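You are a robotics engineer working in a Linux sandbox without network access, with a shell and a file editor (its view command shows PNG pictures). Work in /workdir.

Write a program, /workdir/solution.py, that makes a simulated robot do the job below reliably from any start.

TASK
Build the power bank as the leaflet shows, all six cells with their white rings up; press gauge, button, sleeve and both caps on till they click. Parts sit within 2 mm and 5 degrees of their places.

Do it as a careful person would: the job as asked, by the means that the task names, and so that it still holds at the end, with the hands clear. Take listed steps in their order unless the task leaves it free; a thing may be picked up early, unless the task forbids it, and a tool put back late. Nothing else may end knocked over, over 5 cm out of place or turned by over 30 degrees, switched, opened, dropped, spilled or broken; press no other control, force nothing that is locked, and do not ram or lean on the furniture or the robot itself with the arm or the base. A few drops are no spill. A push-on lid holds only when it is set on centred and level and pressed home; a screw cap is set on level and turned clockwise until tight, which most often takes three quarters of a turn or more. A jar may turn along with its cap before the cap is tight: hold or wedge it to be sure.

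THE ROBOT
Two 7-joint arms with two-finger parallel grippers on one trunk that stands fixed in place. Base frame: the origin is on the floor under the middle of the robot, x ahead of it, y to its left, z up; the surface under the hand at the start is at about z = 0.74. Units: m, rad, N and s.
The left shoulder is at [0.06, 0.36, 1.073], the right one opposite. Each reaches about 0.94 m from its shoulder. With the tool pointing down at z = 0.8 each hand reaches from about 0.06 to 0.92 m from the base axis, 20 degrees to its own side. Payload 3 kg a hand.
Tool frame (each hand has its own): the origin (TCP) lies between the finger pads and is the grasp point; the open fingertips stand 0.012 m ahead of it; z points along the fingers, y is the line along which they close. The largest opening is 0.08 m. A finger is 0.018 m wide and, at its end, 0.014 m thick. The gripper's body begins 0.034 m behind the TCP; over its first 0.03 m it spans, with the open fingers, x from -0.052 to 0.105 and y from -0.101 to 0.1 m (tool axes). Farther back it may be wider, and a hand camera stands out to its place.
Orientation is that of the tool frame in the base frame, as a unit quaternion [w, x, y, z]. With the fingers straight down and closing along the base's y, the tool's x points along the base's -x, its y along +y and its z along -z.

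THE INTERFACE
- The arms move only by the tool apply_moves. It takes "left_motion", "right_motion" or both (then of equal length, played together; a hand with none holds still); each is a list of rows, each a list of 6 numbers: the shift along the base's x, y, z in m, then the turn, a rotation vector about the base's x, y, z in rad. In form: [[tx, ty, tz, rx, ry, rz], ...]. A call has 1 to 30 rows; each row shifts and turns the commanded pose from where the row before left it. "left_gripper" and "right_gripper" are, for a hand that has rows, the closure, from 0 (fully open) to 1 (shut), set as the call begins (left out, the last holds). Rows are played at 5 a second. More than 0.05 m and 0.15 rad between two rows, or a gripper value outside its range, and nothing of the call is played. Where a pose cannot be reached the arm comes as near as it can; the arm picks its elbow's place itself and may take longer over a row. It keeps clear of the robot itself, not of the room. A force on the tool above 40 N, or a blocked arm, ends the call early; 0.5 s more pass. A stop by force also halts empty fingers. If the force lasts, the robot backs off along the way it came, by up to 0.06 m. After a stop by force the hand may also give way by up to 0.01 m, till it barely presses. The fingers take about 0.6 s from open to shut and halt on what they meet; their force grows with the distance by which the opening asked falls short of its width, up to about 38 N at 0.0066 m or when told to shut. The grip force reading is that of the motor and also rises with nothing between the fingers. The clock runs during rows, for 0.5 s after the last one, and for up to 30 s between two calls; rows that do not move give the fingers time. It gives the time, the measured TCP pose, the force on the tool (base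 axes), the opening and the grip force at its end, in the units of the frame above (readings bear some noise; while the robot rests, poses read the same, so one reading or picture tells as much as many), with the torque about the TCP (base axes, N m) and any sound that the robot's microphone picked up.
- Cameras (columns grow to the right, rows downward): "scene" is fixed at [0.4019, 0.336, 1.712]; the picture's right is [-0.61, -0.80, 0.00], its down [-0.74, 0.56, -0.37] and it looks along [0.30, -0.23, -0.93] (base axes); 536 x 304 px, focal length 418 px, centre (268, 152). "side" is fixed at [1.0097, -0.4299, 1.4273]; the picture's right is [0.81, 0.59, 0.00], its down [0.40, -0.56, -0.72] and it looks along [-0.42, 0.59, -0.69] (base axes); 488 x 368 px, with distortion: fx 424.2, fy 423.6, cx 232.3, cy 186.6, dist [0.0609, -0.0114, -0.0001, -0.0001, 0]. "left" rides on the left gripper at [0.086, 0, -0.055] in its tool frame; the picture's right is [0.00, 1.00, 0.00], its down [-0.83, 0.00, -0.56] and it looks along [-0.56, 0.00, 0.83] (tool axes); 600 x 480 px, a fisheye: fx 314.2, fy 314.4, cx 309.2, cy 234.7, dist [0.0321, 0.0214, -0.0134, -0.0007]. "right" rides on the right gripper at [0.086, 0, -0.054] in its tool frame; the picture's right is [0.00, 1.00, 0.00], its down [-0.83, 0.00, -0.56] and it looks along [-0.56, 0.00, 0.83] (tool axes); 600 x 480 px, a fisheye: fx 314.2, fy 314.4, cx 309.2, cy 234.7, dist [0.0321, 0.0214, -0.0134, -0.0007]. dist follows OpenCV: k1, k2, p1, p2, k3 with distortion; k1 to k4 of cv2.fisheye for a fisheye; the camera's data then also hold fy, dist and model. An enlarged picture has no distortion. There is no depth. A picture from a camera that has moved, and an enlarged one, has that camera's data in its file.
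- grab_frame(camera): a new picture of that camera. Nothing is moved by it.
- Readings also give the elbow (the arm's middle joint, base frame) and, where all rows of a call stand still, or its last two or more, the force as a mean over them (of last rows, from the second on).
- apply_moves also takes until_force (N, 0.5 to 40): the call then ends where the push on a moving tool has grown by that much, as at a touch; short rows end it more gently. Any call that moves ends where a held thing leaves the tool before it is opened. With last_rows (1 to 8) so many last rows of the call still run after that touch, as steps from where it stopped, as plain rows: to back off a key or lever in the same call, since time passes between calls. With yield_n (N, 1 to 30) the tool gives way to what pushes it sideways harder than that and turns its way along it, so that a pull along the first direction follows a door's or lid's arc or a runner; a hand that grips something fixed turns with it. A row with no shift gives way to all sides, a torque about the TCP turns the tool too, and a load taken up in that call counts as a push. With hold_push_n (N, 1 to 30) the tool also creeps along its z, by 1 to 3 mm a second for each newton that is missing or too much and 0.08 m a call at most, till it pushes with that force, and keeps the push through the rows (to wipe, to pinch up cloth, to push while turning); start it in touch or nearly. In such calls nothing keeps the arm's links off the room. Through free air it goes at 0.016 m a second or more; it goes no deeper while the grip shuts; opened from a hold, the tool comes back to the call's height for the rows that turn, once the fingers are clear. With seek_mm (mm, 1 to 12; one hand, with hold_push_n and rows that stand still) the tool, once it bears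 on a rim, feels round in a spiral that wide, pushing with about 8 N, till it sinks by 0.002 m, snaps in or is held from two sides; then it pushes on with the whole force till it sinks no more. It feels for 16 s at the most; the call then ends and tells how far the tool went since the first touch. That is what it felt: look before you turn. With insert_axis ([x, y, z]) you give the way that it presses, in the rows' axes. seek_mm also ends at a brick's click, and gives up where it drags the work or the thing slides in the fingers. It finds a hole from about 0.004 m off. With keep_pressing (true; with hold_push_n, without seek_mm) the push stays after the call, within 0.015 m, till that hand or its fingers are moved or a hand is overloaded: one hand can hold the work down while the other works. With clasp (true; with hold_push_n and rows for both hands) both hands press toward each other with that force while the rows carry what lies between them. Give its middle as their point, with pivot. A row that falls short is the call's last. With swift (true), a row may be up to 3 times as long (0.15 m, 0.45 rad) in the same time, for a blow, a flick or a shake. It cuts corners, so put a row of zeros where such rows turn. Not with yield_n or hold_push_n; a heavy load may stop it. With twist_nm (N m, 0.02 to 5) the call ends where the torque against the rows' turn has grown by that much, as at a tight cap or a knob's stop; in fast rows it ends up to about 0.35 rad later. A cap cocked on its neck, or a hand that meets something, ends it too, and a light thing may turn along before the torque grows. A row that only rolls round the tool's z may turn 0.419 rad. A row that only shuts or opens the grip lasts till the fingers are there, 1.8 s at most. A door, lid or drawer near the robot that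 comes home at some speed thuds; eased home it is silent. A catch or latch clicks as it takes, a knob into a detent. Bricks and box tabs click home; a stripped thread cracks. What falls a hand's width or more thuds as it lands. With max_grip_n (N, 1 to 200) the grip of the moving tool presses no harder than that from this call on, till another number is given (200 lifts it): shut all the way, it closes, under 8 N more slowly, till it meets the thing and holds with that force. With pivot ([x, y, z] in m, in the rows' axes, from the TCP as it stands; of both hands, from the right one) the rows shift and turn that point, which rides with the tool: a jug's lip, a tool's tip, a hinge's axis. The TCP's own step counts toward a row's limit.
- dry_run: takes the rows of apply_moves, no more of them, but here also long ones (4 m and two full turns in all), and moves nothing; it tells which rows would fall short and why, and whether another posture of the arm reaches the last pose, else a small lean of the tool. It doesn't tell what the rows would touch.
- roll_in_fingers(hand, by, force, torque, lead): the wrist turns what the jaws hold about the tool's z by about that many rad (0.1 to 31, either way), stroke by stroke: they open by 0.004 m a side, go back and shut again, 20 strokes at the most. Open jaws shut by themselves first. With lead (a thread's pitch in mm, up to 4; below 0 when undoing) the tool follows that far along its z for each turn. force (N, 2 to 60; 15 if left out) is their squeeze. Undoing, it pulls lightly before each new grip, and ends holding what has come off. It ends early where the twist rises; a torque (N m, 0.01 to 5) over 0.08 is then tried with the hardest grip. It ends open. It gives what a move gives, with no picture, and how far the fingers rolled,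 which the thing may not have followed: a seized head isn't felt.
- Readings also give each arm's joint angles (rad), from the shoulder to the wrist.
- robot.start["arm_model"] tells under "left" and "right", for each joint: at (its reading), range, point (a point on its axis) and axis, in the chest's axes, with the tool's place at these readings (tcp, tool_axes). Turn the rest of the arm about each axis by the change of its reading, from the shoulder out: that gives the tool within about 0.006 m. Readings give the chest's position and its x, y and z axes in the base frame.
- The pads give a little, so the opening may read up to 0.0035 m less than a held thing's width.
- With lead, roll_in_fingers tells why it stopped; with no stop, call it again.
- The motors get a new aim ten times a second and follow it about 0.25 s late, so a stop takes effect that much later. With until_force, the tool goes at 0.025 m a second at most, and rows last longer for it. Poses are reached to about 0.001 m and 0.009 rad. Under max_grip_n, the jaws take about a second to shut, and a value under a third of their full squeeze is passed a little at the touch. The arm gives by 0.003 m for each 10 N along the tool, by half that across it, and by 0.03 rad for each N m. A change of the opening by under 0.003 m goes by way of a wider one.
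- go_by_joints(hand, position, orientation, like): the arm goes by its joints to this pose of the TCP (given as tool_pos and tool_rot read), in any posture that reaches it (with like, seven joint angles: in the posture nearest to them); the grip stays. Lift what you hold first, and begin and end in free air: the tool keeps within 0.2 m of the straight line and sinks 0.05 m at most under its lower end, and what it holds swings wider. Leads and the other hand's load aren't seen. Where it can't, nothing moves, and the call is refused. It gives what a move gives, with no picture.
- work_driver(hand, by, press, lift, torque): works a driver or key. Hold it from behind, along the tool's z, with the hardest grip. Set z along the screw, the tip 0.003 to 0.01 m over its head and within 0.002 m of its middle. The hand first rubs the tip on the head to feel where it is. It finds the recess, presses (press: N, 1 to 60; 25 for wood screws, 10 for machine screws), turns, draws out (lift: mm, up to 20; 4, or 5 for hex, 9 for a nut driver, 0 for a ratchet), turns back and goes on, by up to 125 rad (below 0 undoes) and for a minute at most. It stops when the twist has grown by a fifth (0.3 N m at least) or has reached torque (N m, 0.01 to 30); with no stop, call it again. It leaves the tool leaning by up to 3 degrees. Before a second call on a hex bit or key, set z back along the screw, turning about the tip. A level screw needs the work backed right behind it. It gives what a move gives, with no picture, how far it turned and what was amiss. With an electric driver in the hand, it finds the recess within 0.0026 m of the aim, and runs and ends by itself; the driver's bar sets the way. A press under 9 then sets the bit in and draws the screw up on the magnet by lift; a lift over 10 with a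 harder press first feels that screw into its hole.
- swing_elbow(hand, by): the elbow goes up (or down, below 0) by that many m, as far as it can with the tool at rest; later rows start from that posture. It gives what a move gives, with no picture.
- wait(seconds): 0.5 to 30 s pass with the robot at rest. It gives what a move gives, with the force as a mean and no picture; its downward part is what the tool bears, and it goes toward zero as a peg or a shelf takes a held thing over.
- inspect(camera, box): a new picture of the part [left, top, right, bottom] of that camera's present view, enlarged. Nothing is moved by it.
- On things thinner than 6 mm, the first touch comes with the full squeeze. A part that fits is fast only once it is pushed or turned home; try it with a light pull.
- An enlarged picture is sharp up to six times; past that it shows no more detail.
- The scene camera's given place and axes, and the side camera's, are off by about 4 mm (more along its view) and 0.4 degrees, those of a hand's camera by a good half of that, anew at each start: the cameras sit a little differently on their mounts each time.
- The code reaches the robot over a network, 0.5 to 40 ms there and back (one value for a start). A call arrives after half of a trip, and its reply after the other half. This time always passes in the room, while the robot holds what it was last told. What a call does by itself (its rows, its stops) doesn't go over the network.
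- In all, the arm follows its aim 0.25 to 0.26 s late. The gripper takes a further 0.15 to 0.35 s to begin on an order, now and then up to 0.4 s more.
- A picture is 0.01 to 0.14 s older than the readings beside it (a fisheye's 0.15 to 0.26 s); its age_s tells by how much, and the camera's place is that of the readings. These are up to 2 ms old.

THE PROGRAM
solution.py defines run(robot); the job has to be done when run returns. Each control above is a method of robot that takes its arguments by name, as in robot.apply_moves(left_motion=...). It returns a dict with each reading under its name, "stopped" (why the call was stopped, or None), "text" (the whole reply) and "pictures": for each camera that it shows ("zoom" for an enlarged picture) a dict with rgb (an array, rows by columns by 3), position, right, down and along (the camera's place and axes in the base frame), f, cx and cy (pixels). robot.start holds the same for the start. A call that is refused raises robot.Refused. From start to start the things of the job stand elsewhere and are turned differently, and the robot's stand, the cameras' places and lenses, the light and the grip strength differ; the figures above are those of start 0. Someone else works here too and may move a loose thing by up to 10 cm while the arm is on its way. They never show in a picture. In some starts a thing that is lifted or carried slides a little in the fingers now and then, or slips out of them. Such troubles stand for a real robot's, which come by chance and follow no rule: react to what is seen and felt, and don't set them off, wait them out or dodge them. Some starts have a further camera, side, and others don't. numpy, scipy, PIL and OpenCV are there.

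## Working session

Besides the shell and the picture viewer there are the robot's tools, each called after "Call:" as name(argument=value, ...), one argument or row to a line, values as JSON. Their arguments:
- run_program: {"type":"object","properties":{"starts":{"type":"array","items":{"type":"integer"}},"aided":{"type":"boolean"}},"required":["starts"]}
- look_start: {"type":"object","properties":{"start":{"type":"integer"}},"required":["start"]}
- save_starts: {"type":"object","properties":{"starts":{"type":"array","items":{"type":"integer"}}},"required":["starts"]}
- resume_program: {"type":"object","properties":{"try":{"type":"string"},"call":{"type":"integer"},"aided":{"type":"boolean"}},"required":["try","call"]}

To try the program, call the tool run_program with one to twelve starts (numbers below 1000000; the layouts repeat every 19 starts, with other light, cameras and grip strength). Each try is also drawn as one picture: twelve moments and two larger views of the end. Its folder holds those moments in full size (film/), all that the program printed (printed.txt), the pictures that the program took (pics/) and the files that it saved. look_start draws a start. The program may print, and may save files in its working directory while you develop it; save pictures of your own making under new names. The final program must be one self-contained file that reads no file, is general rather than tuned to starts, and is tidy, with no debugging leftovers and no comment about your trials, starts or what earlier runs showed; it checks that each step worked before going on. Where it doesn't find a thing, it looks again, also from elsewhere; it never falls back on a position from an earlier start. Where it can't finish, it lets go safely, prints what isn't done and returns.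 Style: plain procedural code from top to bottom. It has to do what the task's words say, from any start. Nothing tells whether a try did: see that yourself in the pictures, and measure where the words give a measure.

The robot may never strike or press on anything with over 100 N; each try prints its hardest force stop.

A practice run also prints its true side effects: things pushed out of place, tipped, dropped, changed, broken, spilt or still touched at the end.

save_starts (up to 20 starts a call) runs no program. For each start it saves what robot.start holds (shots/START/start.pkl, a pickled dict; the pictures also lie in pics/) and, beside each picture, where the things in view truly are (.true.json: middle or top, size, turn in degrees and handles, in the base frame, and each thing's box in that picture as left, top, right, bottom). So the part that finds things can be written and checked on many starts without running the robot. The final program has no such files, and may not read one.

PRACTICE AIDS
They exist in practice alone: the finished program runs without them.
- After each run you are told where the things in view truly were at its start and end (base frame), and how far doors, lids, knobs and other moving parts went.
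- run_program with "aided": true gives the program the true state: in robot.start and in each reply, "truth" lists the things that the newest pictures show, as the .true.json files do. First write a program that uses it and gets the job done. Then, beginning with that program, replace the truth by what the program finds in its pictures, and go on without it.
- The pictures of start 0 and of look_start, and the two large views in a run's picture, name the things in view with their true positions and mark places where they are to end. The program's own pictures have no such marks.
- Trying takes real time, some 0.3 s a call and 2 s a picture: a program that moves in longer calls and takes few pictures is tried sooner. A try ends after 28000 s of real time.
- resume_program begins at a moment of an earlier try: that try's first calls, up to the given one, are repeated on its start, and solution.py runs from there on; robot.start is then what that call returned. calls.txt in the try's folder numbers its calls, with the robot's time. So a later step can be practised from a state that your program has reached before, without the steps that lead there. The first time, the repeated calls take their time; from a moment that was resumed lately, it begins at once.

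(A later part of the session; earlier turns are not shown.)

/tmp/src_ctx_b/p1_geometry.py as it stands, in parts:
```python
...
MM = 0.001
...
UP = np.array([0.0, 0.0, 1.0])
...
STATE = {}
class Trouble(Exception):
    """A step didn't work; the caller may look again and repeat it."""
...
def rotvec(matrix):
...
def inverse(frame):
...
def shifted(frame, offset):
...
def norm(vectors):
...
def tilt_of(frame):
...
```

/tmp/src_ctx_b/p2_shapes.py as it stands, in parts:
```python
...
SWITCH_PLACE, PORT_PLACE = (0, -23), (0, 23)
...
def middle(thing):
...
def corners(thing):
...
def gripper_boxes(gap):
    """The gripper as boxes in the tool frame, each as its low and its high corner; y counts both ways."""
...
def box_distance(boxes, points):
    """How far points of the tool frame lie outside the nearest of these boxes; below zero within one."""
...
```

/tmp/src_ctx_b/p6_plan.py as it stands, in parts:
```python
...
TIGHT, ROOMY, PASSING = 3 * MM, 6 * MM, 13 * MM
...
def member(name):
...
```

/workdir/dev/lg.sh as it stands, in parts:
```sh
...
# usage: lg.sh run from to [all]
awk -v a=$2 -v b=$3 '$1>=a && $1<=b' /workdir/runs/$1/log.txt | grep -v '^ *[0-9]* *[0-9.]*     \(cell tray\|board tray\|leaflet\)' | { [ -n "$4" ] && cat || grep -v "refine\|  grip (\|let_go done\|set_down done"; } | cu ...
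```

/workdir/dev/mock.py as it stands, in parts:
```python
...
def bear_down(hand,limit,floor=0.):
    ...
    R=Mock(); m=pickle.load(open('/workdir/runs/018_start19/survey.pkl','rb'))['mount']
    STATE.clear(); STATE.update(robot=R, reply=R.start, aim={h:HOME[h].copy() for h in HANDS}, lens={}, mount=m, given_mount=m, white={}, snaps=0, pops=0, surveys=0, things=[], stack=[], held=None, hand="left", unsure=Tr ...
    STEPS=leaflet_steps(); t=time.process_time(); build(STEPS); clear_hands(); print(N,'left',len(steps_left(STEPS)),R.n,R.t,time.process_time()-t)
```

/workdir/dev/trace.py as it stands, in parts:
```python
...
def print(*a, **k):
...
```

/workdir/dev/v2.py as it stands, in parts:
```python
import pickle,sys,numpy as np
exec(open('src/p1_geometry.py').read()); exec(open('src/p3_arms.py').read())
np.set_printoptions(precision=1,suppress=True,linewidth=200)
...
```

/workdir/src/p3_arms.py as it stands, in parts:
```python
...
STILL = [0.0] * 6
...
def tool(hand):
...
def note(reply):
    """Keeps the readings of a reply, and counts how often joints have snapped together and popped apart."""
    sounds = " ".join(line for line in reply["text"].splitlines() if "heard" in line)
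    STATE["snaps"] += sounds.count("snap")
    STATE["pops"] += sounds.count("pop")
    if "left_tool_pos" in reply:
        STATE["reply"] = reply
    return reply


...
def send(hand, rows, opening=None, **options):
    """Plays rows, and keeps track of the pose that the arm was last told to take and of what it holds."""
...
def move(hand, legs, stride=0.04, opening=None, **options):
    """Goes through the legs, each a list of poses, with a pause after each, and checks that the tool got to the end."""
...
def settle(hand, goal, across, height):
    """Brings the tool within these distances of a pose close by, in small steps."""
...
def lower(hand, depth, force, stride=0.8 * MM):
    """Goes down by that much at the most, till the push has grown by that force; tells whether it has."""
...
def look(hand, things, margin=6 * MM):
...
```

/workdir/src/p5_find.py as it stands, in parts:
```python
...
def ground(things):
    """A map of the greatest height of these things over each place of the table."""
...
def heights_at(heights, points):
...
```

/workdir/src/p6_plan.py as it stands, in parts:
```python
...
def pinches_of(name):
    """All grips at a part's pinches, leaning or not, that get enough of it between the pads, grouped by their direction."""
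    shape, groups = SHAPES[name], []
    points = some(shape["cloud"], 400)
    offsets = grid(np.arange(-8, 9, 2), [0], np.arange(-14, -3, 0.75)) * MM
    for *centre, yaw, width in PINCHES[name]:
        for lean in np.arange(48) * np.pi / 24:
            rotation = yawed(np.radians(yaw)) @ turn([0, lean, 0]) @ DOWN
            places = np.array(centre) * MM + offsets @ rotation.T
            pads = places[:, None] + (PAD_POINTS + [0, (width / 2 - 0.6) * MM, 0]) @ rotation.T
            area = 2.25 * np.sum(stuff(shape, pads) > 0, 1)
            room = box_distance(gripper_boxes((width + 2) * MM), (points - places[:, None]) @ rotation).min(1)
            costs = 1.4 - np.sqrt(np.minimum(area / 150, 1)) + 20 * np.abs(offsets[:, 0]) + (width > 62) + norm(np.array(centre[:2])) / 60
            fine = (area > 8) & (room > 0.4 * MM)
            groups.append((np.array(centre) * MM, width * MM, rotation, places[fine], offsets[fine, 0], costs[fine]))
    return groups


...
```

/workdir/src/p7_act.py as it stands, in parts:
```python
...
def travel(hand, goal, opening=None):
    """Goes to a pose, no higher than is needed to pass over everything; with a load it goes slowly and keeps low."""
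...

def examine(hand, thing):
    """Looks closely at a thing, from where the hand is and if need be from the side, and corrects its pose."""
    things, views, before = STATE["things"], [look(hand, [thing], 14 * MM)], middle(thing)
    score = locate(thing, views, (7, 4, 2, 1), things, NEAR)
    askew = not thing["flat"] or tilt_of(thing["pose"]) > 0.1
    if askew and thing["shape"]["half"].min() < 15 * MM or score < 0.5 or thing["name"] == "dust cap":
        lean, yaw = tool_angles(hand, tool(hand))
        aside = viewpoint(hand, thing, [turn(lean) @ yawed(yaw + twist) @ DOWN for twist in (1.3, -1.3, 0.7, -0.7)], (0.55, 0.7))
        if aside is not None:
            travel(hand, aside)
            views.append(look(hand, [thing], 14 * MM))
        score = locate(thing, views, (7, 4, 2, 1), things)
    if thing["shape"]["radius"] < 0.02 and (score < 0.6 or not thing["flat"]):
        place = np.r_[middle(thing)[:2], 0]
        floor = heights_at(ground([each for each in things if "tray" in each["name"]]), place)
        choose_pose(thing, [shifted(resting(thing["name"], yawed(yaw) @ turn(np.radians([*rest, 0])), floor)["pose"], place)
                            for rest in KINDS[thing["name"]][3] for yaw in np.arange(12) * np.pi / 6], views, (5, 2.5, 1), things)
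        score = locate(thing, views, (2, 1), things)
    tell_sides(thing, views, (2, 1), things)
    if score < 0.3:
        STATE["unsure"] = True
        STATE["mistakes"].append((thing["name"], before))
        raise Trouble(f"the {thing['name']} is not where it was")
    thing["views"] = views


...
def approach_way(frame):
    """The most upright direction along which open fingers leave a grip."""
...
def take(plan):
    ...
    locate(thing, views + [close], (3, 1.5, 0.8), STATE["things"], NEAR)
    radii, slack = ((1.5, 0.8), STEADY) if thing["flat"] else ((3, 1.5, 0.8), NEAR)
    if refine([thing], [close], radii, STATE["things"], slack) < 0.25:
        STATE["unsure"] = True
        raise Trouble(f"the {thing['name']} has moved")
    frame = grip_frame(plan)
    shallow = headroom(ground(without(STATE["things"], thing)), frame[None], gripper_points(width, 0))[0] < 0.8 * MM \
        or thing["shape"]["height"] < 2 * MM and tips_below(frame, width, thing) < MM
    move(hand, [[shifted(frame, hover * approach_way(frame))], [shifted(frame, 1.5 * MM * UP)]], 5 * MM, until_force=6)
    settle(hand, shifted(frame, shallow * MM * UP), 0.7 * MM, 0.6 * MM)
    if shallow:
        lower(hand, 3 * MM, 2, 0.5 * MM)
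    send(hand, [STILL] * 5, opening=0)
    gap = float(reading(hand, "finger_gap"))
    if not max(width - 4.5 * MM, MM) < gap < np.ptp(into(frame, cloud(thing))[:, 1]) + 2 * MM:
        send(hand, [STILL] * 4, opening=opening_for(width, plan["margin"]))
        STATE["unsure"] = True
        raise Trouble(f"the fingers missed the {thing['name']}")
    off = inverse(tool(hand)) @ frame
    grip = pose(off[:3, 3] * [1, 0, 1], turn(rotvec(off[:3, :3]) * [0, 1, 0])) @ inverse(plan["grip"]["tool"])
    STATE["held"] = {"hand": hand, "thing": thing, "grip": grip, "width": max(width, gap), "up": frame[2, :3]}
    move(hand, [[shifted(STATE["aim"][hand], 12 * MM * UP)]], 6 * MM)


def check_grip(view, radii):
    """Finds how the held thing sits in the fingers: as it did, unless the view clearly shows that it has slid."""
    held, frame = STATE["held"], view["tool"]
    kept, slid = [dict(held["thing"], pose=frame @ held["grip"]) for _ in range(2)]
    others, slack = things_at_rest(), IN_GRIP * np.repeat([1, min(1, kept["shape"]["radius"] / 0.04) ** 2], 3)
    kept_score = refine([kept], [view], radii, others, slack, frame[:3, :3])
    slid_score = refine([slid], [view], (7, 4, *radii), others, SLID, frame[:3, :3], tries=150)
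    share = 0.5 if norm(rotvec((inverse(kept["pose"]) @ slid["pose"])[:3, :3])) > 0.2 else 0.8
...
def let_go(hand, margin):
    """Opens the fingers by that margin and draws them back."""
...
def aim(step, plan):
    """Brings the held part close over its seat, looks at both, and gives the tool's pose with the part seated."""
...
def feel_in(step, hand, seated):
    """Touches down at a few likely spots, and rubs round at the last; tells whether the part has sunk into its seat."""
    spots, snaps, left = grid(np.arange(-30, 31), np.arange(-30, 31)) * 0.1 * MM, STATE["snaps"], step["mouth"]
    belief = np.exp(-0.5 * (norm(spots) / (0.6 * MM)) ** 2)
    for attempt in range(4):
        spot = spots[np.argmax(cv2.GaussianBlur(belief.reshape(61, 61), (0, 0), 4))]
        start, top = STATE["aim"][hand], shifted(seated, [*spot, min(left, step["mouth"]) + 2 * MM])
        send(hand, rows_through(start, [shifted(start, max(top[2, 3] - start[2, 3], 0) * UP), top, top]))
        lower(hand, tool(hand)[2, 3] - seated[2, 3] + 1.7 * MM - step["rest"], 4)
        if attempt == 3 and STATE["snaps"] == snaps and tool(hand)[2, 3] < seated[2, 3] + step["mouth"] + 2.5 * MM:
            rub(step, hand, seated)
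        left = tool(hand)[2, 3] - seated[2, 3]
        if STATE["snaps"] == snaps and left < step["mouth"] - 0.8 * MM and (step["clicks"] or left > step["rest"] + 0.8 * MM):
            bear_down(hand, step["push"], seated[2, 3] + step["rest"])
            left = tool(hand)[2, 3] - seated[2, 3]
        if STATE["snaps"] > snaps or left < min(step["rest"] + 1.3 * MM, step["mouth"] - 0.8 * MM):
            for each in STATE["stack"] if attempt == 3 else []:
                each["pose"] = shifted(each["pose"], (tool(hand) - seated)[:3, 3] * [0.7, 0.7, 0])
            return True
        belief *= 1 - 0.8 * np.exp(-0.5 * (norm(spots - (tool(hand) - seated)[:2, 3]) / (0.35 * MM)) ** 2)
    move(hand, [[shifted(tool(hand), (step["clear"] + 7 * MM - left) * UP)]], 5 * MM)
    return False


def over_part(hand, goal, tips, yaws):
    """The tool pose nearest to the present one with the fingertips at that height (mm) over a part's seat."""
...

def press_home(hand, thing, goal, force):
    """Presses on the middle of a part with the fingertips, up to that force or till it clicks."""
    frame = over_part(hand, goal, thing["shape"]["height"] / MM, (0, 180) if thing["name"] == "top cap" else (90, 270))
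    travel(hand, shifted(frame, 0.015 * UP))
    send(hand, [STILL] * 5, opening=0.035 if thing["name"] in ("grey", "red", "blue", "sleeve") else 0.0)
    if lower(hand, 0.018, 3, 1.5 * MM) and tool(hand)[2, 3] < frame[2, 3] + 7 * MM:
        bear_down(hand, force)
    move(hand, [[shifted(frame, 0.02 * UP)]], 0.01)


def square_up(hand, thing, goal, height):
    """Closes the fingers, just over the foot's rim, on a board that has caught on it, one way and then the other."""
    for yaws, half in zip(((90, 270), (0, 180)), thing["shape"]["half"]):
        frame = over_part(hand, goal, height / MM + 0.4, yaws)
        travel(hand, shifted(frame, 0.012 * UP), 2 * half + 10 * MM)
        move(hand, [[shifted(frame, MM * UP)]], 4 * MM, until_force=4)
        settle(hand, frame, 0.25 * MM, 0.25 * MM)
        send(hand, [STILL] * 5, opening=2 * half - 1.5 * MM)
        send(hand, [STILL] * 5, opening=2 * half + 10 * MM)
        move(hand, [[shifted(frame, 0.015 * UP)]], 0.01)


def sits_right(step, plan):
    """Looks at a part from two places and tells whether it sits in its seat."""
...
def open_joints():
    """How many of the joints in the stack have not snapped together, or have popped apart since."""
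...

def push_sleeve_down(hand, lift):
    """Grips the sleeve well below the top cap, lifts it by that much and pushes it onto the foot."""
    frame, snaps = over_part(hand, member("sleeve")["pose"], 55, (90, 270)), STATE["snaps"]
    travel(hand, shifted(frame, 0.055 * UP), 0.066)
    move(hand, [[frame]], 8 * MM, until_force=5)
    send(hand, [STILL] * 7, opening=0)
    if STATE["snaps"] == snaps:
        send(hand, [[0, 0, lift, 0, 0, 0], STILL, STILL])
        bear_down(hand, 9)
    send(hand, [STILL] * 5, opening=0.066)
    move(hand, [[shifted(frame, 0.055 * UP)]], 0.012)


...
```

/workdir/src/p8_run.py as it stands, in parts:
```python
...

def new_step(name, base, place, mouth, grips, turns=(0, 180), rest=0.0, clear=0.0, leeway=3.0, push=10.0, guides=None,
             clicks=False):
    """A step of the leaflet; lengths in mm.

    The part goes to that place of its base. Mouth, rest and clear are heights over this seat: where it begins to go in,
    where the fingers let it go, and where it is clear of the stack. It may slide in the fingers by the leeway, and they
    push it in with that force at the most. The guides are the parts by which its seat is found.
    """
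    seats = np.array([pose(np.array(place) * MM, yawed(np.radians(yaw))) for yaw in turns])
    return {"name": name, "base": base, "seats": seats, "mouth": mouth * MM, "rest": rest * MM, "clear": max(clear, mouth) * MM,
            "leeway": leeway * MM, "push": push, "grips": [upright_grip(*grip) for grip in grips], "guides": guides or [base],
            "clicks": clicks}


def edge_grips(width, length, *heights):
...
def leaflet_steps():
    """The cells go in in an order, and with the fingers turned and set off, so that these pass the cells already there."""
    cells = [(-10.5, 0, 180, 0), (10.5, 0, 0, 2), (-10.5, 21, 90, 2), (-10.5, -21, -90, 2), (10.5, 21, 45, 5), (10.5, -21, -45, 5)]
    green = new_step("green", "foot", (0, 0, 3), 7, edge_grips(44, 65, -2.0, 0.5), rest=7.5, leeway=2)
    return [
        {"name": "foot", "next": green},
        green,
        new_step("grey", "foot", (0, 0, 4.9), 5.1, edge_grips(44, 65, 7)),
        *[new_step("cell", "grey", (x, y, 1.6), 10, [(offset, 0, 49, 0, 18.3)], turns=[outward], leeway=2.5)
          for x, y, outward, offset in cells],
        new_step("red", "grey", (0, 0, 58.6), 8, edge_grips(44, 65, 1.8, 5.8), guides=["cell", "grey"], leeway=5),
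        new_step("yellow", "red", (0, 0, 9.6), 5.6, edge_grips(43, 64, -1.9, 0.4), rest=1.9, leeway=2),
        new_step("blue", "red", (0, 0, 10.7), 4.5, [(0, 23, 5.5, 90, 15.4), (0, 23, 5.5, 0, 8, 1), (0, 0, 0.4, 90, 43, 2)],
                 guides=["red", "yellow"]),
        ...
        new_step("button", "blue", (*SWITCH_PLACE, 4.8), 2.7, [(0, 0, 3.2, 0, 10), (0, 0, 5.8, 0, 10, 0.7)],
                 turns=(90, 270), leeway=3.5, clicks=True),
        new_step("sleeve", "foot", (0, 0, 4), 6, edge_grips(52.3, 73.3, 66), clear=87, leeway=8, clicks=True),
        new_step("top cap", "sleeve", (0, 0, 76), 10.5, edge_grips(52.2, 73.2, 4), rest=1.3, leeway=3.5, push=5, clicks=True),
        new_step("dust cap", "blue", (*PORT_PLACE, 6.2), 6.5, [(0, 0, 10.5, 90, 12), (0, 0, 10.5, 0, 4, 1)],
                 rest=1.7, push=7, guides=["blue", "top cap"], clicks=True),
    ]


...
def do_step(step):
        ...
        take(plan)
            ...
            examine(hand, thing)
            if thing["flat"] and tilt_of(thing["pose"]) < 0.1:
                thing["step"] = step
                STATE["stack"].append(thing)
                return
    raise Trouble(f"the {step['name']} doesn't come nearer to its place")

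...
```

```bash
cd /workdir && for s in 53 55 57 50 51; do echo == $s; n=$(grep -n "STEP 15" runs/028_start$s/log.txt | head -1 | cut -d: -f1); [ -n "$n" ] && tail -n +$n runs/028_start$s/log.txt | grep -E "##|STEP|>>|press_home|feel_in|SITS" | cut -c1-90; done | head -90
```

```text
== 53
 631  891.3 ==== STEP 15 top cap real 1924
 658  931.5   feel_in done True
 678  958.3     ## heard: snap
 679  959.8   press_home done 
 682  961.9   SITS_RIGHT top cap (632.09 158.84 820.19) yaw -90.14 tilt 0.03 err [ 0.1 -1.
 682  961.9 >> The top cap is in place.
 682  961.9 ==== STEP 16 dust cap real 2081
 711 1004.7   feel_in done True
 729 1026.2     ## heard: pop
 734 1030.8     ## heard: snap
 735 1032.3   press_home done 
 738 1033.9   SITS_RIGHT dust cap (655.18 159.58 820.62) yaw 88.76 tilt 0.12  flat True 1.
 743 1044.9   ## heard: snap
 745 1048.7 >> The dust cap is in place.
 746 1053.5 >> The power bank is built.
== 55
 541  765.1 ==== STEP 15 top cap real 1772
 565  804.8   feel_in done True
 584  827.6     ## heard: snap
 586  830.3   press_home done 
 589  832.4   SITS_RIGHT top cap (711.11 15.23 825.31) yaw 61.06 tilt 0.08 err [0.1 0.2 0.
 589  832.4 >> The top cap is in place.
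 589  832.4 ==== STEP 16 dust cap real 1964
 615  875.8   feel_in done True
 638  905.2   press_home done 
 641  907.0   SITS_RIGHT dust cap (690.72 26.60 827.61) yaw 61.10 tilt 0.60   False 1.6s
 663  933.2     ## heard: pop, snap
 664  934.8   press_home done 
 667  936.8   SITS_RIGHT dust cap (690.80 26.27 827.27) yaw 61.33 tilt 1.43   False 1.6s
 674  949.9   ## heard: snap
 676  953.6 >> The dust cap is in place.
 679  963.3 >> The power bank is built.
== 57
 618  917.4 ==== STEP 15 top cap real 2005
 670 1005.5   feel_in done True
 688 1030.2     ## heard: snap, pop
 689 1031.7   press_home done 
 692 1033.7   SITS_RIGHT top cap (673.53 -88.88 825.13) yaw 59.88 tilt 0.04 err [0.5 1.1 0
 695 1045.2   ## heard: snap
 697 1049.0 >> The top cap is in place.
 697 1049.0 ==== STEP 16 dust cap real 2320
 733 1108.6   feel_in done True
 745 1127.2     ## heard: pop
 753 1135.1   press_home done 
 756 1137.2   SITS_RIGHT dust cap (655.91 -78.87 825.83) yaw 59.80 tilt 0.14  flat True 1.
 759 1145.2     ## heard: snap
 780 1164.9   press_home done 
 783 1166.8   SITS_RIGHT dust cap (657.53 -79.70 825.82) yaw 59.26 tilt 0.14  flat True 1.
 790 1179.3   ## heard: snap
 792 1183.2 >> The dust cap is in place.
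 793 1187.7 >> The power bank is built.
== 50
 666  974.0 ==== STEP 15 top cap real 2221
 692 1014.4   feel_in done True
 698 1025.7     ## heard: snap
 708 1034.9     ## heard: pop
 715 1042.1   press_home done 
 718 1044.2   SITS_RIGHT top cap (623.03 -91.12 827.24) yaw 0.07 tilt 0.15 err [ 0.  -1.1 
 724 1058.3   ## heard: snap
 726 1062.2 >> The top cap is in place.
 726 1062.2 ==== STEP 16 dust cap real 2415
 759 1110.3   feel_in done True
 768 1123.1     ## heard: pop
 784 1138.5   press_home done 
 787 1140.4   SITS_RIGHT dust cap (623.60 -67.48 827.63) yaw 0.56 tilt 0.08   False 1.5s
 809 1167.0   press_home done 
 812 1168.9   SITS_RIGHT dust cap (624.67 -68.39 829.14) yaw 1.06 tilt 0.17   False 1.5s
 840 1200.8   press_home done 
 843 1202.8   SITS_RIGHT dust cap (626.40 -70.34 828.56) yaw 0.97 tilt 0.36   False 1.5s
 843 1202.8 >> Trouble with the dust cap: the dust cap doesn't sit right.
 844 1209.0 ==== STEP 16 dust cap real 3044
 871 1247.3   feel_in done True
 895 1274.6   press_home done 
 898 1276.7   SITS_RIGHT dust cap (626.83 -71.14 827.90) yaw 1.73 tilt 0.07   False 1.4s
 921 1303.8   press_home done 
 924 1305.8   SITS_RIGHT dust cap (627.85 -71.89 827.96) yaw 1.41 tilt 0.43   False 1.5s
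 947 1332.7   press_home done 
 950 1334.8   SITS_RIGHT dust cap (628.29 -72.86 828.83) yaw 1.72 tilt 0.90   False 1.5s
 950 1334.8 >> Trouble with the dust cap: the dust cap doesn't sit right.
 991 1383.7 >> limit
== 51
 712 1045.9 ==== STEP 15 top cap real 2237
 744 1088.0   feel_in done True
 750 1102.1     ## heard: snap
 768 1119.9     ## heard: pop
 768 1119.9   press_home done 
 771 1122.0   SITS_RIGHT top cap (781.04 151.42 820.37) yaw 75.31 tilt 0.23 err [ 0.  -0.6
 774 1133.5   ## heard: snap
 776 1137.4 >> The top cap is in place.
```

```bash
cd /workdir && sed -n 1,75p src/p2_shapes.py | cut -c1-200
```

```text
# ---------------------------------------------------------------- the shapes of the parts

def slab(width, length, radius, bottom, top, colour, at=(0, 0)):
    """A prism with rounded corners. One without a colour is cut out of those before it."""
    return (*at, width, length, radius, bottom, top, colour)


def disc(diameter, bottom, top, colour, at=(0, 0)):
    return slab(diameter, diameter, diameter / 2, bottom, top, colour, at)


CELL_PLACES = grid([-10.5, 10.5], [-21.0, 0.0, 21.0])
PIN_PLACES = grid([0.0], [-10.5, 10.5])
POCKET_PLACES = grid([-92.0, -30.0], [-60.0, -2.0, 56.0])
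SWITCH_PLACE, PORT_PLACE = (0, -23), (0, 23)

SLABS = {
    "foot": [slab(52.2, 73.2, 6, 0, 4, "black"), slab(48, 69, 4, 4, 10, "black"), slab(44.7, 65.7, 2.3, 3, 10, None)],
    "green": [slab(44, 65, 2.2, 0, 1.6, "green")] + [disc(10, 1.6, 1.9, "metal", at) for at in CELL_PLACES],
    "grey": [slab(44, 65, 2.2, 0, 11.6, "grey")] + [disc(18.9, 1.6, 11.6, None, at) for at in CELL_PLACES]
            + [disc(12, 0, 1.6, None, at) for at in CELL_PLACES],
    "cell": [disc(14, 0, 0.6, "metal"), disc(18.3, 0.6, 64.1, "purple"), disc(14, 64.1, 64.6, "white"),
             disc(7.8, 64.6, 64.9, "metal")],
    "red": [slab(44, 65, 2.2, 0, 9.6, "red")] + [disc(18.8, 0, 8, None, at) for at in CELL_PLACES]
           + [disc(12, 8, 9.6, None, at) for at in CELL_PLACES] + [disc(2.9, 9.6, 15.2, "red", at) for at in PIN_PLACES],
    "yellow": [slab(43, 64, 2.2, 0, 1.1, "yellow")] + [slab(8, 54, 0, 1.1, 1.2, "metal", (x, 0)) for x in (-10.5, 10.5)]
              + [disc(3.8, 0, 1.1, None, at) for at in PIN_PLACES],
    "blue": [slab(43, 64, 2.2, 0, 1.6, "blue"), slab(29.2, 15.2, 0, 1.6, 3.6, "black"), slab(26.7, 12.7, 0, 1.6, 3.6, None),
             slab(15.4, 8, 0, 1.6, 12.7, "metal", PORT_PLACE), slab(12.8, 5.4, 0, 1.6, 12.7, None, PORT_PLACE),
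             slab(6, 6, 0, 1.6, 4.6, "metal", SWITCH_PLACE), disc(3.4, 4.6, 6.2, "black", SWITCH_PLACE),
             slab(7, 7, 0, 1.6, 5.1, "black", (-14, -23))] + [disc(3.8, 0, 1.6, None, at) for at in PIN_PLACES],
    "gauge": [slab(26, 12, 0.5, 0, 10, "white"), slab(25, 11, 0, 9.8, 10, "black")]
             + [slab(3.6, 5, 0, 9.8, 10, "metal", (x, 0)) for x in (-8.1, -2.7, 2.7, 8.1)],
    "button": [disc(10.3, 0.2, 3.8, "orange"), disc(10, 3.8, 9.8, "orange"), disc(8.7, 9.8, 10.6, "orange")],
    "sleeve": [slab(52.3, 73.3, 6.2, 0, 80, "teal"), slab(48.75, 69.85, 3.8, 0, 80, None)],
    "top cap": [slab(48, 69, 4, 0, 4, "black"), slab(52.2, 73.2, 6, 4, 8, "black"), disc(11.4, 0, 8, None, SWITCH_PLACE),
                slab(27.4, 13.4, 1, 0, 8, None), slab(16.7, 9.3, 1, 0, 8, None, PORT_PLACE)],
    "dust cap": [slab(12, 4.8, 0.5, 0, 6.5, "white"), slab(19, 12, 2.7, 6.5, 9, "white"),
                 slab(12, 4, 1.3, 9, 17.2, "white")],
    "cell tray": [slab(260, 230, 6, 0, 5, "white"), slab(52, 31.5, 1, 5, 14, "pink", (75, -75))]
                 + [slab(25, 25, 4, 5, 18, "white", at) for at in POCKET_PLACES]
                 + [slab(19.2, 19.2, 1, 5, 18, None, at) for at in POCKET_PLACES],
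    "board tray": [slab(260, 230, 6, 0, 5, "white"), slab(52, 31.5, 1, 5, 14, "pink", (-75, 75)),
                   slab(52, 31.5, 1, 5, 14, "pink", (-75, -2)), slab(11.6, 19, 1, 5, 15, "pink", (71, -88)),
                   slab(5.7, 13, 0, 5, 15, None, (71, -88))],
    "leaflet": [slab(420, 300, 0, 0, 4, "white")],
}
COLOURS = ["air", "black", "grey", "white", "metal", "table", "green", "purple", "red", "yellow", "blue", "orange",
           "teal", "pink"]
SHAPES = {}
FINGER_EDGES = [[(8.85, 9.37, -5.82), (8.73, 9.34, 8.08)], [(8.85, 1, -5.82), (8.85, 8, -5.82)],
                [(-8.54, 1, -5.97), (-8.54, 8, -5.97)], [(8.85, 7.95, -6.21), (-8.75, 7.81, -6.37)],
                [(8.31, 1, 9.67), (8.31, 9, 9.67)]]


def outline(piece, spacing):
    """Points round a slab, with the outward normal at each."""
    x, y, width, length, radius = piece[:5]
    corners = np.array([(1, 1), (-1, 1), (-1, -1), (1, -1)]) * [width / 2 - radius, length / 2 - radius]
    points, normals = [], []
    for quarter in range(4):
        count = int(round(radius * np.pi / 2 / spacing + (0.5 if radius > 1 else 0)))
        angles = (quarter + (np.arange(count) + 0.5) / max(count, 1)) * np.pi / 2
        side = corners[(quarter + 1) % 4] - corners[quarter]
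        steps = int(round(norm(side) / spacing))
        angles = np.r_[angles, np.full(steps, (quarter + 1) * np.pi / 2)]
        along = np.r_[np.zeros(count), (np.arange(steps) + 0.5) / max(steps, 1)]
        normals.append(np.c_[np.cos(angles), np.sin(angles)])
        points.append(corners[quarter] + radius * normals[-1] + along[:, None] * side)
    return np.vstack(points) + [x, y], np.vstack(normals)


def stuff(shape, points):
    """The number of the colour of what lies at these points of a shape's own frame; 0 for air."""
    layers = shape["layers"]
```

```bash
cd /workdir && cat runs/029_start*/x.txt runs/030_start*/x.txt | grep "squeeze" | sed 's/^ *[0-9]* *//; s/(.*) //' | sort | uniq -c | sort -k3,4 -k1,1rn | head -40; grep -n "def ground\b\|def ground(" -A22 src/p5_find.py | head -60; grep -n "def locate" -A32 src/p5_find.py
```

```text
      4 File "solution.py", line 2249, in squeeze
     53 squeeze 0 66 grip open  latched 2
     18 squeeze 0 66 grip*POP* open*SNAP*  latched 2
      2 squeeze 0 66 grip*POP* open  latched 1
      9 squeeze 90 55 grip*SNAP* open  latched 2
      6 squeeze 90 55 grip push*SNAP* open  latched 2
     44 squeeze 90 66 grip open  latched 2
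     25 squeeze 90 66 grip*POP* open*SNAP*  latched 2
      3 squeeze 90 66 grip*POP* open  latched 1
      2 elif n>=2: t=squeeze(h,((90,270),(0,180))[cycle%2],66)
      2 if t[0]>4 or n<=0: t=squeeze(h,(90,270),55,True)
10:def ground(things):
11-    """A map of the greatest height of these things over each place of the table."""
12-    heights = np.full(GROUND_SIZE, TABLE_Z, np.float32)
13-    for thing in things:
14-        points, reach = cloud(thing), 7 if "tray" in thing["name"] else 18
15-        cells = ground_cells(points)
16-        low, high = cells.min(0), cells.max(0) + 1
17-        patch = np.zeros(high - low + 4 * reach, np.float32)
18-        np.maximum.at(patch, tuple((cells - low + 2 * reach).T), points[:, 2].astype(np.float32))
19-        patch = cv2.morphologyEx(patch, cv2.MORPH_CLOSE, np.ones((2 * reach + 1, 2 * reach + 1)))
20-        window = heights[low[0]:high[0], low[1]:high[1]]
21-        np.maximum(window, patch[2 * reach:-2 * reach, 2 * reach:-2 * reach], out=window)
22-    return heights
23-
24-
25-def widened(heights, margin):
26-    size = 2 * round(margin / GROUND_PITCH) + 1
27-    return cv2.dilate(heights, cv2.getStructuringElement(cv2.MORPH_ELLIPSE, (size, size)))
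28-
29-
30-def heights_at(heights, points):
31-    cells = ground_cells(points)
32-    return heights.take(cells[..., 0] * GROUND_SIZE[1] + cells[..., 1])
296:def locate(thing, views, radii, things, slack=LOOSE):
297-    """Fits a thing to the views: as lying flat, unless they speak clearly against that."""
298-    score = refine([thing], views, radii, things, slack)
299-    flat = laid_flat(thing, things)
300-    sunken = flat and (corners(thing) - corners(flat))[:, 2].max() < 0.8 * MM
301-    flat_score = refine([flat], views, radii, without(things, thing), LEVEL) if flat else 0.0
302-    thing["flat"] = flat_score > (0.5 if sunken else 0.88) * score
303-    if thing["flat"]:
304-        thing["pose"], score = flat["pose"], flat_score
305-    return score
306-
307-
308-def best_apart(tried, things, count):
309-    """The best of the tried things that clash neither with each other nor with the things."""
310-    chosen = []
311-    for thing in sorted(tried, key=lambda each: -each["score"]):
312-        if len(chosen) < count and not clashes(thing, things + chosen):
313-            chosen.append(thing)
314-    return chosen
315-
316-
317-def find_kind(field, views, name, count, things):
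318-    tried, sure = [], []
319-    slack = LEVEL if name in SQUARELY else LOOSE
320-    for rest in KINDS[name][3]:
321-        found = [(likeness, new_thing(name, frame)) for likeness, frame in guesses(field, name, rest, KINDS[name][2])]
322-        for likeness, thing in [each for each in found if not clashes(each[1], things + sure)][:count + 3]:
323-            if clashes(thing, sure):
324-                continue
325-            seen = views_of(thing, views)
326-            edges = refine([thing], seen, (7, 5, 3.5, 3), things + sure, slack, every=2 - (name in SQUARELY))
327-            doubts = sum(kind == name and norm(place - middle(thing)) < 0.01 for kind, place in STATE["mistakes"])
328-            thing["score"] = edges * likeness * 0.6 ** doubts
```

```bash
cd /workdir && grep -H "RELEASE" runs/030_start*/x.txt | cut -c6-120; grep -H "TOUCH" runs/030_start*/x.txt | cut -c6-130; for s in 40 41 43 47 48 50 53 55 56 59; do head -3 runs/029_start$s/x.txt 2>/dev/null| cut -c1-170; done
```

```text
030_start40/x.txt: 143 RELEASE 1.4/-1 snaps in 0 letgo 0 (4.0, 82.0, 89.0) latched 1
030_start41/x.txt: 350 RELEASE 1.4/2 snaps in 0 letgo 1 (4.0, 82.0, 89.0) latched 2
030_start43/x.txt: 112 RELEASE 2.3/1 snaps in 0 letgo 0 (4.0, 82.0, 89.0) latched 1
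030_start47/x.txt: 114 RELEASE 2.1/2 snaps in 0 letgo 0 (4.0, 82.0, 89.0) latched 1
030_start48/x.txt:  90 RELEASE 2.7/-1 snaps in 0 letgo 0 (4.0, 82.0, 89.0) latched 1
030_start50/x.txt:  86 RELEASE 2.0/1 snaps in 0 letgo 0 (4.0, 82.0, 89.0) latched 1
030_start55/x.txt:  92 RELEASE 2.5/0 snaps in 0 letgo 0 (4.0, 82.0, 89.0) latched 1
030_start56/x.txt: 112 RELEASE 2.7/-0 snaps in 0 letgo 0 (4.0, 82.0, 89.0) latched 1
030_start57/x.txt: 145 RELEASE 2.4/-0 snaps in 0 letgo 0 (4.0, 82.0, 89.0) latched 1
030_start59/x.txt:  88 RELEASE 1.0/1 snaps in 0 letgo 0 (4.0, 82.0, 89.0) latched 1
030_start40/x.txt: 149 TOUCH 1.1/0*SNAP* (4.0, 82.0, 89.0)
030_start43/x.txt: 119 TOUCH 1.4/1 *SNAP* (4.0, 82.0, 89.0)
030_start47/x.txt: 121 TOUCH 1.6/0 *SNAP* (4.0, 82.0, 89.0)
030_start48/x.txt:  96 TOUCH 1.5/0*SNAP* (4.0, 82.0, 89.0)
030_start50/x.txt:  92 TOUCH 1.4/1*SNAP* (4.0, 82.0, 89.0)
030_start55/x.txt:  99 TOUCH 1.4/0 *SNAP* (4.0, 82.0, 89.0)
030_start56/x.txt: 119 TOUCH 1.3/1 *SNAP* (4.0, 82.0, 89.0)
030_start57/x.txt: 151 TOUCH 1.5/1*SNAP* (4.0, 82.0, 89.0)
030_start59/x.txt:  96 TOUCH 1.3/2  1.5/0*SNAP* (4.0, 82.0, 89.0)
  92 HELD 2 1.3/-0 0.8/10 letgo snaps 1 (4, 82, 7) latched 2
 100   squeeze 90 66 grip*POP* open  (4, 82, 7) latched 1
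 105 PRESS G -0.0/10*SNAP, POP* up (4, 80, 8)
 123 HELD 2 1.4/-0 0.8/7 letgo snaps 0 (4, 82, 7) latched 1
 130 PRESS G -0.3/8*SNAP, POP* up (4, 80, 8)
 147 PRESS A 0.3/-0 -0.6/17 up (4, 80, 8)
 113 HELD 7 0.9/1 0.8/9 letgo snaps 0 (4, 82, 7) latched 1
 134 PRESS D 1.4/0 -0.5/20 up (4, 82, 7)
 141 PRESS F 0.6/10 up*SNAP* (4, 82, 7)
 116 HELD 2 2.0/2 1.4/9 letgo snaps 0 (4, 82, 7) latched 1
 123 PRESS G -0.2/9*SNAP, POP* up (4, 80, 8)
 139 PRESS A 0.2/2 0.0/16 up (5, 82, 7)
  92 HELD 7 1.4/0 0.8/8 letgo snaps 0 (4, 82, 7) latched 1
 107 PRESS A 1.3/-0 0.8/9 0.2/10*SNAP* 0.2/10*SNAP* up (4, 81, 7)
 115   squeeze 0 66 grip open  (4, 81, 7) latched 2
 142 HELD 7 2.1/2 0.8/12 letgo snaps 1 (4, 82, 7) latched 2
 150   squeeze 90 66 grip*POP* open  (4, 82, 7) latched 1
 164 PRESS D 1.1/-0 0.2/15 -0.1/14*SNAP* -0.1/14*SNAP* up*POP* (4, 80, 8)
 103 HELD 2 1.5/0 1.0/9 letgo snaps 0 (4, 82, 7) latched 1
 110 PRESS E 0.1/9*SNAP, POP* up (4, 80, 8)
 128 PRESS D -0.0/1 -0.4/18 up (5, 82, 7)
 117 HELD 7 1.9/-0 1.1/7 letgo snaps 0 (4, 82, 7) latched 1
 135 PRESS D 1.1/0 0.0/15 up (4, 82, 7)
 142 PRESS F 1.2/8 up*SNAP* (4, 82, 7)
  88 HELD 2 2.6/1 0.7/11 letgo snaps 0 (4, 82, 7) latched 1
  95 PRESS G -0.1/8*SNAP, POP* up (4, 80, 8)
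 110 PRESS A -0.0/0 -0.4/16 up (4, 80, 8)
```

```bash
cd /workdir && rm -rf /tmp/src_ctx_c && cp -r src /tmp/src_ctx_c && python3 - <<'EOF'
import re
def sub(path, old, new):
    s = open(path).read()
    assert s.count(old) == 1, (path, s.count(old), old[:60])
    open(path, 'w').write(s.replace(old, new))
A='src/p7_act.py'; R='src/p8_run.py'; P='src/p6_plan.py'; M='src/p3_arms.py'
# take
sub(A, '''    move(hand, [[shifted(frame, hover * approach_way(frame))], [shifted(frame, 1.5 * MM * UP)]], 5 * MM, until_force=6)
''', '''    just_over = shifted(frame, (hover - 7 * MM) * approach_way(frame))
    move(hand, [[shifted(frame, hover * approach_way(frame)), just_over]], 5 * MM, until_force=6)
    settle(hand, just_over, 1.2 * MM, 2 * MM)
    move(hand, [[shifted(frame, 1.5 * MM * UP)]], 5 * MM, until_force=6)
''')
sub(A, '''    move(hand, [[shifted(STATE["aim"][hand], 12 * MM * UP)]], 6 * MM)

''', '''    move(hand, [[shifted(STATE["aim"][hand], 12 * MM * UP)]], 6 * MM)
    if "seat" not in plan and thing["shape"]["radius"] > 0.03:
        check_grip(look(hand, [thing], 10 * MM), (2, 1, 0.5))
        if norm(rotvec((STATE["held"]["grip"] @ inverse(grip))[:3, :3])) > 0.17:
            STATE["held"]["grip"] = grip
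            lower(hand, 11 * MM, 3, 2 * MM)
            let_go(hand, plan["margin"])
            raise Trouble(f"the {thing['name']} swings in the fingers")

''')
sub(A, '''        if STATE["snaps"] > snaps or left < min(step["rest"] + 1.3 * MM, step["mouth"] - 0.8 * MM):''', '''        if STATE["snaps"] > snaps or left < step["sunk"]:''')
s = open(A).read()
a = s.index('def press_home('); b = s.index('def square_up(')
s = s[:a] + '''def press_home(hand, thing, goal, force, brisk=False):
    """Presses on the middle of a part with the fingertips, till it clicks or up to that force; gives the height of its top.

    A brisk push suits a cap, which under a slow one may catch before it is flush.
    """
    frame, snaps = over_part(hand, goal, thing["shape"]["height"] / MM, (90, 270)), STATE["snaps"]
    travel(hand, shifted(frame, 0.012 * UP))
    send(hand, [STILL] * 5, opening=0.035 if thing["name"] in ("grey", "red", "blue", "sleeve") else 0.0)
    if brisk:
        send(hand, [[0, 0, frame[2, 3] - 4.5 * MM - tool(hand)[2, 3], 0, 0, 0], STILL, STILL])
    else:
        lower(hand, 0.015, 3, 1.5 * MM)
    height = tool(hand)[2, 3]
    if STATE["snaps"] == snaps and height < frame[2, 3] + 7 * MM:
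        bear_down(hand, force, frame[2, 3] - 3 * MM)
    move(hand, [[shifted(frame, 0.02 * UP)]], 0.01)
    return height - 12 * MM


''' + s[b:]
a = s.index('def push_sleeve_down(')
s = s[:a] + '''def grip_sleeve(hand, tips, yaws, push=0.0, lift=0.0):
    """Grips the sleeve with the fingertips at that height (mm); unless it snaps, lifts it so far and pushes it down."""
    frame, snaps = over_part(hand, member("sleeve")["pose"], tips, yaws), STATE["snaps"]
    above, opening = shifted(frame, (110 - tips) * MM * UP), 0.066 if 90 in yaws else 0.08
    travel(hand, above, opening)
    move(hand, [[STATE["aim"][hand]], [frame]], 8 * MM, until_force=5)
    send(hand, [STILL] * 7, opening=0)
    if push and STATE["snaps"] == snaps:
        send(hand, [[0, 0, lift, 0, 0, 0], STILL, STILL])
        bear_down(hand, push)
    send(hand, [STILL] * 5, opening=opening)
    move(hand, [[above]], 0.012)
    STATE["popped"] &= STATE["snaps"] == snaps


def level_top_cap(hand):
    """Presses the top cap flush; if it has caught too high, squeezes the sleeve round it till it pops free."""
    cap = member("top cap")
    flush = floor_under(cap) + 88.4 * MM
    for _ in range(2):
        if press_home(hand, cap, cap["pose"], 0, True) < flush or open_joints() == 0:
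            return
        if STATE["popped"]:
            grip_sleeve(hand, 55, (90, 270), 9)
        before = open_joints()
        for number in range(20):
            if open_joints() == before > 0:
                grip_sleeve(hand, 66, ((90, 270), (0, 180))[number % 2])
    press_home(hand, cap, cap["pose"], 0, True)


def close_joints(hand):
    """Snaps together what hasn't clicked yet, and what a push has popped apart; most likely that is the sleeve."""
    names, last = [each["name"] for each in STATE["stack"]], STATE["stack"][-1]
    for attempt in range(6):
        if open_joints() > 0 and "sleeve" in names and (STATE["popped"] or attempt > 2):
            grip_sleeve(hand, 55, (90, 270), 9, 3 * MM * (attempt == 3))
        if open_joints() > 0 and "dust cap" in names and attempt in (1, 4):
            level_top_cap(hand)
        if open_joints() > STATE["popped"] * (attempt % 2 == 0) and attempt < 5:
            press_home(hand, last, last["pose"], 18 + 2 * attempt, "cap" in last["name"] and attempt % 2 == 1)
    if open_joints() > 0:
        print("Not done: a joint has not clicked.")
    STATE.update(snaps=STATE["snaps"] + open_joints(), popped=False)


def insert(step, plan):
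    """Puts the held part into its seat, presses it home if it has to click, and checks it."""
    hand, thing, base = plan["hand"], plan["thing"], member(step["base"])
    snaps = STATE["snaps"]
    if step["sunk"]:
        if not any(feel_in(step, hand, aim(step, plan)) for _ in range(3)):
            raise Trouble(f"the {thing['name']} doesn't go in")
    else:
        seated = aim(step, plan)
        seated[2, 3] = corners(base)[:, 2].max() + 12.6 * MM
        move(hand, [[shifted(seated, MM * UP)]], 3 * MM, until_force=4)
        settle(hand, seated, 0.25 * MM, 0.45 * MM)
    let_go(hand, TIGHT if thing["name"] == "cell" else ROOMY)
    for attempt in range(3):
        if attempt and not step["sunk"]:
            square_up(hand, thing, base["pose"] @ plan["seat"], step["mouth"])
        elif (attempt or step["clicks"]) and STATE["snaps"] == snaps:
            press_home(hand, thing, base["pose"] @ plan["seat"], (16 if step["clicks"] else 7) + 3 * attempt,
                       "cap" in thing["name"] and not attempt)
        right = sits_right(step, plan)
        if right or step["clicks"] and STATE["snaps"] > snaps:
            thing.update(step=step, pose=thing["pose"] if right else base["pose"] @ plan["seat"])
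            STATE["stack"].append(thing)
            return close_joints(hand)
    raise Trouble(f"the {thing['name']} doesn't sit right")


'''
open(A,'w').write(s)
sub(M, '''    STATE["pops"] += sounds.count("pop")
''', '''    STATE["pops"] += sounds.count("pop")
    STATE["popped"] |= "pop" in sounds
''')
sub(M, '''snaps=0, pops=0,
                 surveys=0,''', '''snaps=0, pops=0,
                 popped=False, surveys=0,''')
sub(R, '''def new_step(name, base, place, mouth, grips, turns=(0, 180), rest=0.0, clear=0.0, leeway=3.0, push=10.0, guides=None,
             clicks=False):''', '''def new_step(name, base, place, mouth, grips, turns=(0, 180), sunk=1.2, rest=0.0, clear=0.0, leeway=3.5, push=10.0,
             guides=None, clicks=False):''')
sub(R, '''    The part goes to that place of its base. Mouth, rest and clear are heights over this seat: where it begins to go in,
    where the fingers let it go, and where it is clear of the stack. It may slide in the fingers by the leeway, and they
    push it in with that force at the most. The guides are the parts by which its seat is found.
''', '''    The part goes to that place of its base. Mouth, sunk, rest and clear are heights over this seat: where it begins to go
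    in, where it is surely in (0 for a part that is dropped in), where the fingers stop pushing it, and where it is clear
    of the stack. It may slide in the fingers by the leeway, and they push it in with that force at the most. The guides
    are the parts by which its seat is found.
''')
sub(R, '''            "clicks": clicks}''', '''            "sunk": sunk * MM, "clicks": clicks}''')
sub(R, '''edge_grips(44, 65, -2.0, 0.5), rest=7.5, leeway=2)''', '''edge_grips(44, 65, -2.0, 0.5), sunk=0)''')
sub(R, '''edge_grips(43, 64, -1.9, 0.4), rest=1.9, leeway=2)''', '''edge_grips(43, 64, -1.9, 0.4), sunk=3.2, rest=1.9)''')
sub(R, '''turns=(90, 270), leeway=3.5, clicks=True)''', '''turns=(90, 270), clicks=True)''')
sub(R, '''rest=1.3, leeway=3.5, push=5, clicks=True)''', '''sunk=3.5, rest=4.5, clicks=True)''')
sub(R, '''(*PORT_PLACE, 6.2), 6.5, [(0, 0, 10.5, 90, 12), (0, 0, 10.5, 0, 4, 1)],
                 rest=1.7, push=7,''', '''(*PORT_PLACE, 7.4), 5.3, [(0, 0, 10.5, 90, 12), (0, 0, 10.5, 0, 4, 1)],
                 sunk=1.9, rest=0.5, push=7,''')
sub(R, '''            if thing["flat"] and tilt_of(thing["pose"]) < 0.1:
                thing["step"] = step
                STATE["stack"].append(thing)
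                return
''', '''            if not thing["flat"] or tilt_of(thing["pose"]) > 0.1:
                STATE["mistakes"].append(("place", plan["goal"][:3, 3]))
                raise Trouble("the foot doesn't lie flat")
            thing["step"] = step
            STATE["stack"].append(thing)
            return
''')
sub(A, '''        place = np.r_[middle(thing)[:2], 0]
        floor = heights_at(ground([each for each in things if "tray" in each["name"]]), place)
''', '''        place, floor = np.r_[middle(thing)[:2], 0], floor_under(thing)
''')
sub(A, '''def examine(hand, thing):''', '''def floor_under(thing):
    return heights_at(ground([each for each in STATE["things"] if "tray" in each["name"]]), middle(thing))


def examine(hand, thing):''')
sub(P, '''            room = box_distance(gripper_boxes((width + 2) * MM), (points - places[:, None]) @ rotation).min(1)
            costs = 1.4 - np.sqrt(np.minimum(area / 150, 1)) + 20 * np.abs(offsets[:, 0]) + (width > 62) + norm(np.array(centre[:2])) / 60
            fine = (area > 8) & (room > 0.4 * MM)
''', '''            local, boxes = (points - places[:, None]) @ rotation, gripper_boxes((width + 2) * MM)
            fine, fine_deeper = [(area > 8) & (box_distance(boxes, local - [0, 0, deeper]).min(1) > 0.4 * MM)
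                                 for deeper in (0, 0.9 * MM)]
            costs = 1.4 - np.sqrt(np.minimum(area / 150, 1)) + 20 * np.abs(offsets[:, 0]) + 0.4 * ~fine_deeper \\
                + (width > 62) + norm(np.array(centre[:2])) / 60
''')
EOF
grep -n "def find_stack" -A28 src/p5_find.py; grep -n "def survey" -A45 src/p5_find.py; grep -n "def laid_flat" -A16 src/p5_find.py; cat dev/mock.py | head -60
```

```text
354:def find_stack(views, field):
355-    """Finds what has been built, near its last place or else wherever its top part shows."""
356-    stack, tried = STATE["stack"], []
357-    top = [thing for thing in stack if thing["name"] not in ("cell", "gauge", "button", "dust cap")][-1]
358-    height = (top["pose"][2, 3] - stack[0]["pose"][2, 3]) / MM
359-    for frame in [top["pose"]] + [each[1] for each in guesses(field, top["name"], (0, 0), [height, height + 5])[:4]]:
360-        for twist in (0, np.pi):
361-            change = frame @ pose(rotation=yawed(twist)) @ inverse(top["pose"])
362-            group = [dict(thing, pose=change @ thing["pose"]) for thing in stack]
363-            tried.append((refine(group, views_of(group[0], views), (7, 5, 3.5, 3), slack=LEVEL, every=2), group))
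364-        if tried[0][0] > 0.4:
365-            break
366-    scores = [score + 0.05 * (number == 0) for number, (score, _) in enumerate(tried)]
367-    for thing, found in zip(stack, tried[np.argmax(scores)][1]):
368-        thing["pose"] = found["pose"]
369-
370-
371-def photograph_table(hand, columns):
372-    """Pictures of the table in front of this arm from three sides, from other places at each survey."""
373-    use(hand)
374-    views, offset = [], 0.025 * np.sin(STATE["surveys"] * np.array([2.0, 1.3, 0.0]))
375-    for (x, y), yaw, order in (((0.76, 0.1), -1.4, 1), ((0.6, 0.0), 0.0, -1), ((0.75, -0.1), 1.25, 1)):
376-        for column in columns[::order]:
377-            rotation = yawed(yaw) @ DOWN
378-            frame = pose([x, column + y, 1.055] + offset - rotation @ STATE["mount"][hand][:3, 3], rotation)
379-            while strain(hand, frame) >= 1 and frame[0, 3] > 0.5:
380-                frame = shifted(frame, [-0.01, 0, 0])
381-            with suppress(Trouble):
382-                move(hand, [[frame]])
392:def survey():
393-    views = photograph_table("right", [-0.16]) + photograph_table("left", [0.08, 0.32, 0.56])
394-    field = build_field(views)
395-    if STATE["stack"]:
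396-        find_stack(views, field)
397-    STATE.update(things=find_things(views, field, STATE["stack"]), unsure=False, surveys=STATE["surveys"] + 1)
398-
399-
280:def laid_flat(thing, things):
281-    """The thing as it would lie on the table or a tray, or None if it is far from that."""
282-    frame, centre = thing["pose"], middle(thing)
283-    axis = np.argmax(np.abs(frame[2, :3]))
284-    normal = frame[:3, axis] * np.sign(frame[2, axis])
285-    if KINDS[thing["name"]][1] == 0 and axis != 2:
286-        normal = unit(UP - frame[:3, 2] * frame[2, 2])
287-    rotation = turn(swing(normal, UP))
288-    flat = dict(thing, pose=pose(centre - rotation @ centre, rotation) @ frame)
289-    floors = heights_at(ground([each for each in things if "tray" in each["name"]]), cloud(flat) * 0.75 + centre / 4)
290-    drop = cloud(flat)[:, 2].min() - np.quantile(floors, 0.8)
291-    if normal[2] < 0.9 or abs(drop) > 8 * MM:
292-        return None
293-    return dict(flat, pose=shifted(flat["pose"], -drop * UP))
294-
295-
296-def locate(thing, views, radii, things, slack=LOOSE):
exec(open('/workdir/dev/lib.py').read())
class Mock:
    class Refused(Exception): pass
    def __init__(s):
        s.T={h:HOME[h].copy() for h in HANDS}; s.gap={h:.08 for h in HANDS}; s.t=0; s.n=0; s.start=s.rep(); s.width=None
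    def rep(s,stopped=None,text=''):
        r=dict(stopped=stopped,text=text,pictures={},time=s.t)
        for h in HANDS:
            x,y,z,w=Rotation.from_matrix(s.T[h][:3,:3]).as_quat()
            r.update({h+'_tool_pos':s.T[h][:3,3].tolist(),h+'_tool_rot':[w,x,y,z],h+'_contact_force':[0,0,0],h+'_finger_gap':s.gap[h],h+'_finger_force':0,h+'_joint angles':[0]*7})
        return r
    def apply_moves(s,**k):
        s.n+=1
        for h in HANDS:
            if h+'_motion' in k:
                rows=np.array(k[h+'_motion']); assert len(rows)<=30 and norm(rows[:,:3]).max()<=.05 and norm(rows[:,3:]).max()<=.15,(rows)
                s.t+=.5+.2*len(rows)
                for r in rows: s.T[h]=pose(s.T[h][:3,3]+r[:3],turn(r[3:])@s.T[h][:3,:3])
                if h+'_gripper' in k:
                    s.gap[h]=.08*(1-k[h+'_gripper'])
                    if s.width: s.gap[h]=max(s.gap[h],s.width); s.width=None
        return s.rep()
    def dry_run(s,**k):
        rows=np.array(list(k.values())[0]); assert norm(rows[:,:3]).sum()<4 and norm(rows[:,3:]).sum()<12.5
        return dict(text='every row is in reach')
take0=take
def take(plan):
    R.width=None; g=send
    def send2(hand,rows,opening=None,**o):
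        if opening==0: R.width=plan['grip']['width']
        return g(hand,rows,opening,**o)
    globals()['send']=send2
    try: take0(plan)
    finally: globals()['send']=g
def shoot(hand,points): return dict(hand=hand,tool=tool(hand),gap=R.gap[hand])
def refine(group,*a,**k): group[0]['marks']=100; return .9
def tell_sides(*a): pass
def choose_pose(*a): pass
bd0=bear_down
def bear_down(hand,limit,floor=0.):
    bd0(hand,limit,max(floor,tool(hand)[2,3]-.002))
    if steps_left(STEPS)[0]['clicks']: STATE['snaps']=sum(bool(e['step'].get('clicks')) for e in STATE['stack'])+1
def survey():
    if STATE['things']: STATE['unsure']=False; return
    d=pickle.load(open('/tmp/found%d.pkl'%N,'rb')); STATE.update(things=[new_thing(f[0],f[1]) for f in d['F']],unsure=False)
for N in map(int,sys.argv[1:]):
    R=Mock(); m=pickle.load(open('/workdir/runs/018_start19/survey.pkl','rb'))['mount']
    STATE.clear(); STATE.update(robot=R, reply=R.start, aim={h:HOME[h].copy() for h in HANDS}, lens={}, mount=m, given_mount=m, white={}, snaps=0, pops=0, surveys=0, things=[], stack=[], held=None, hand="left", unsure=True, mistakes=[], failures=[])
    STEPS=leaflet_steps(); t=time.process_time(); build(STEPS); clear_hands(); print(N,'left',len(steps_left(STEPS)),R.n,R.t,time.process_time()-t)
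```

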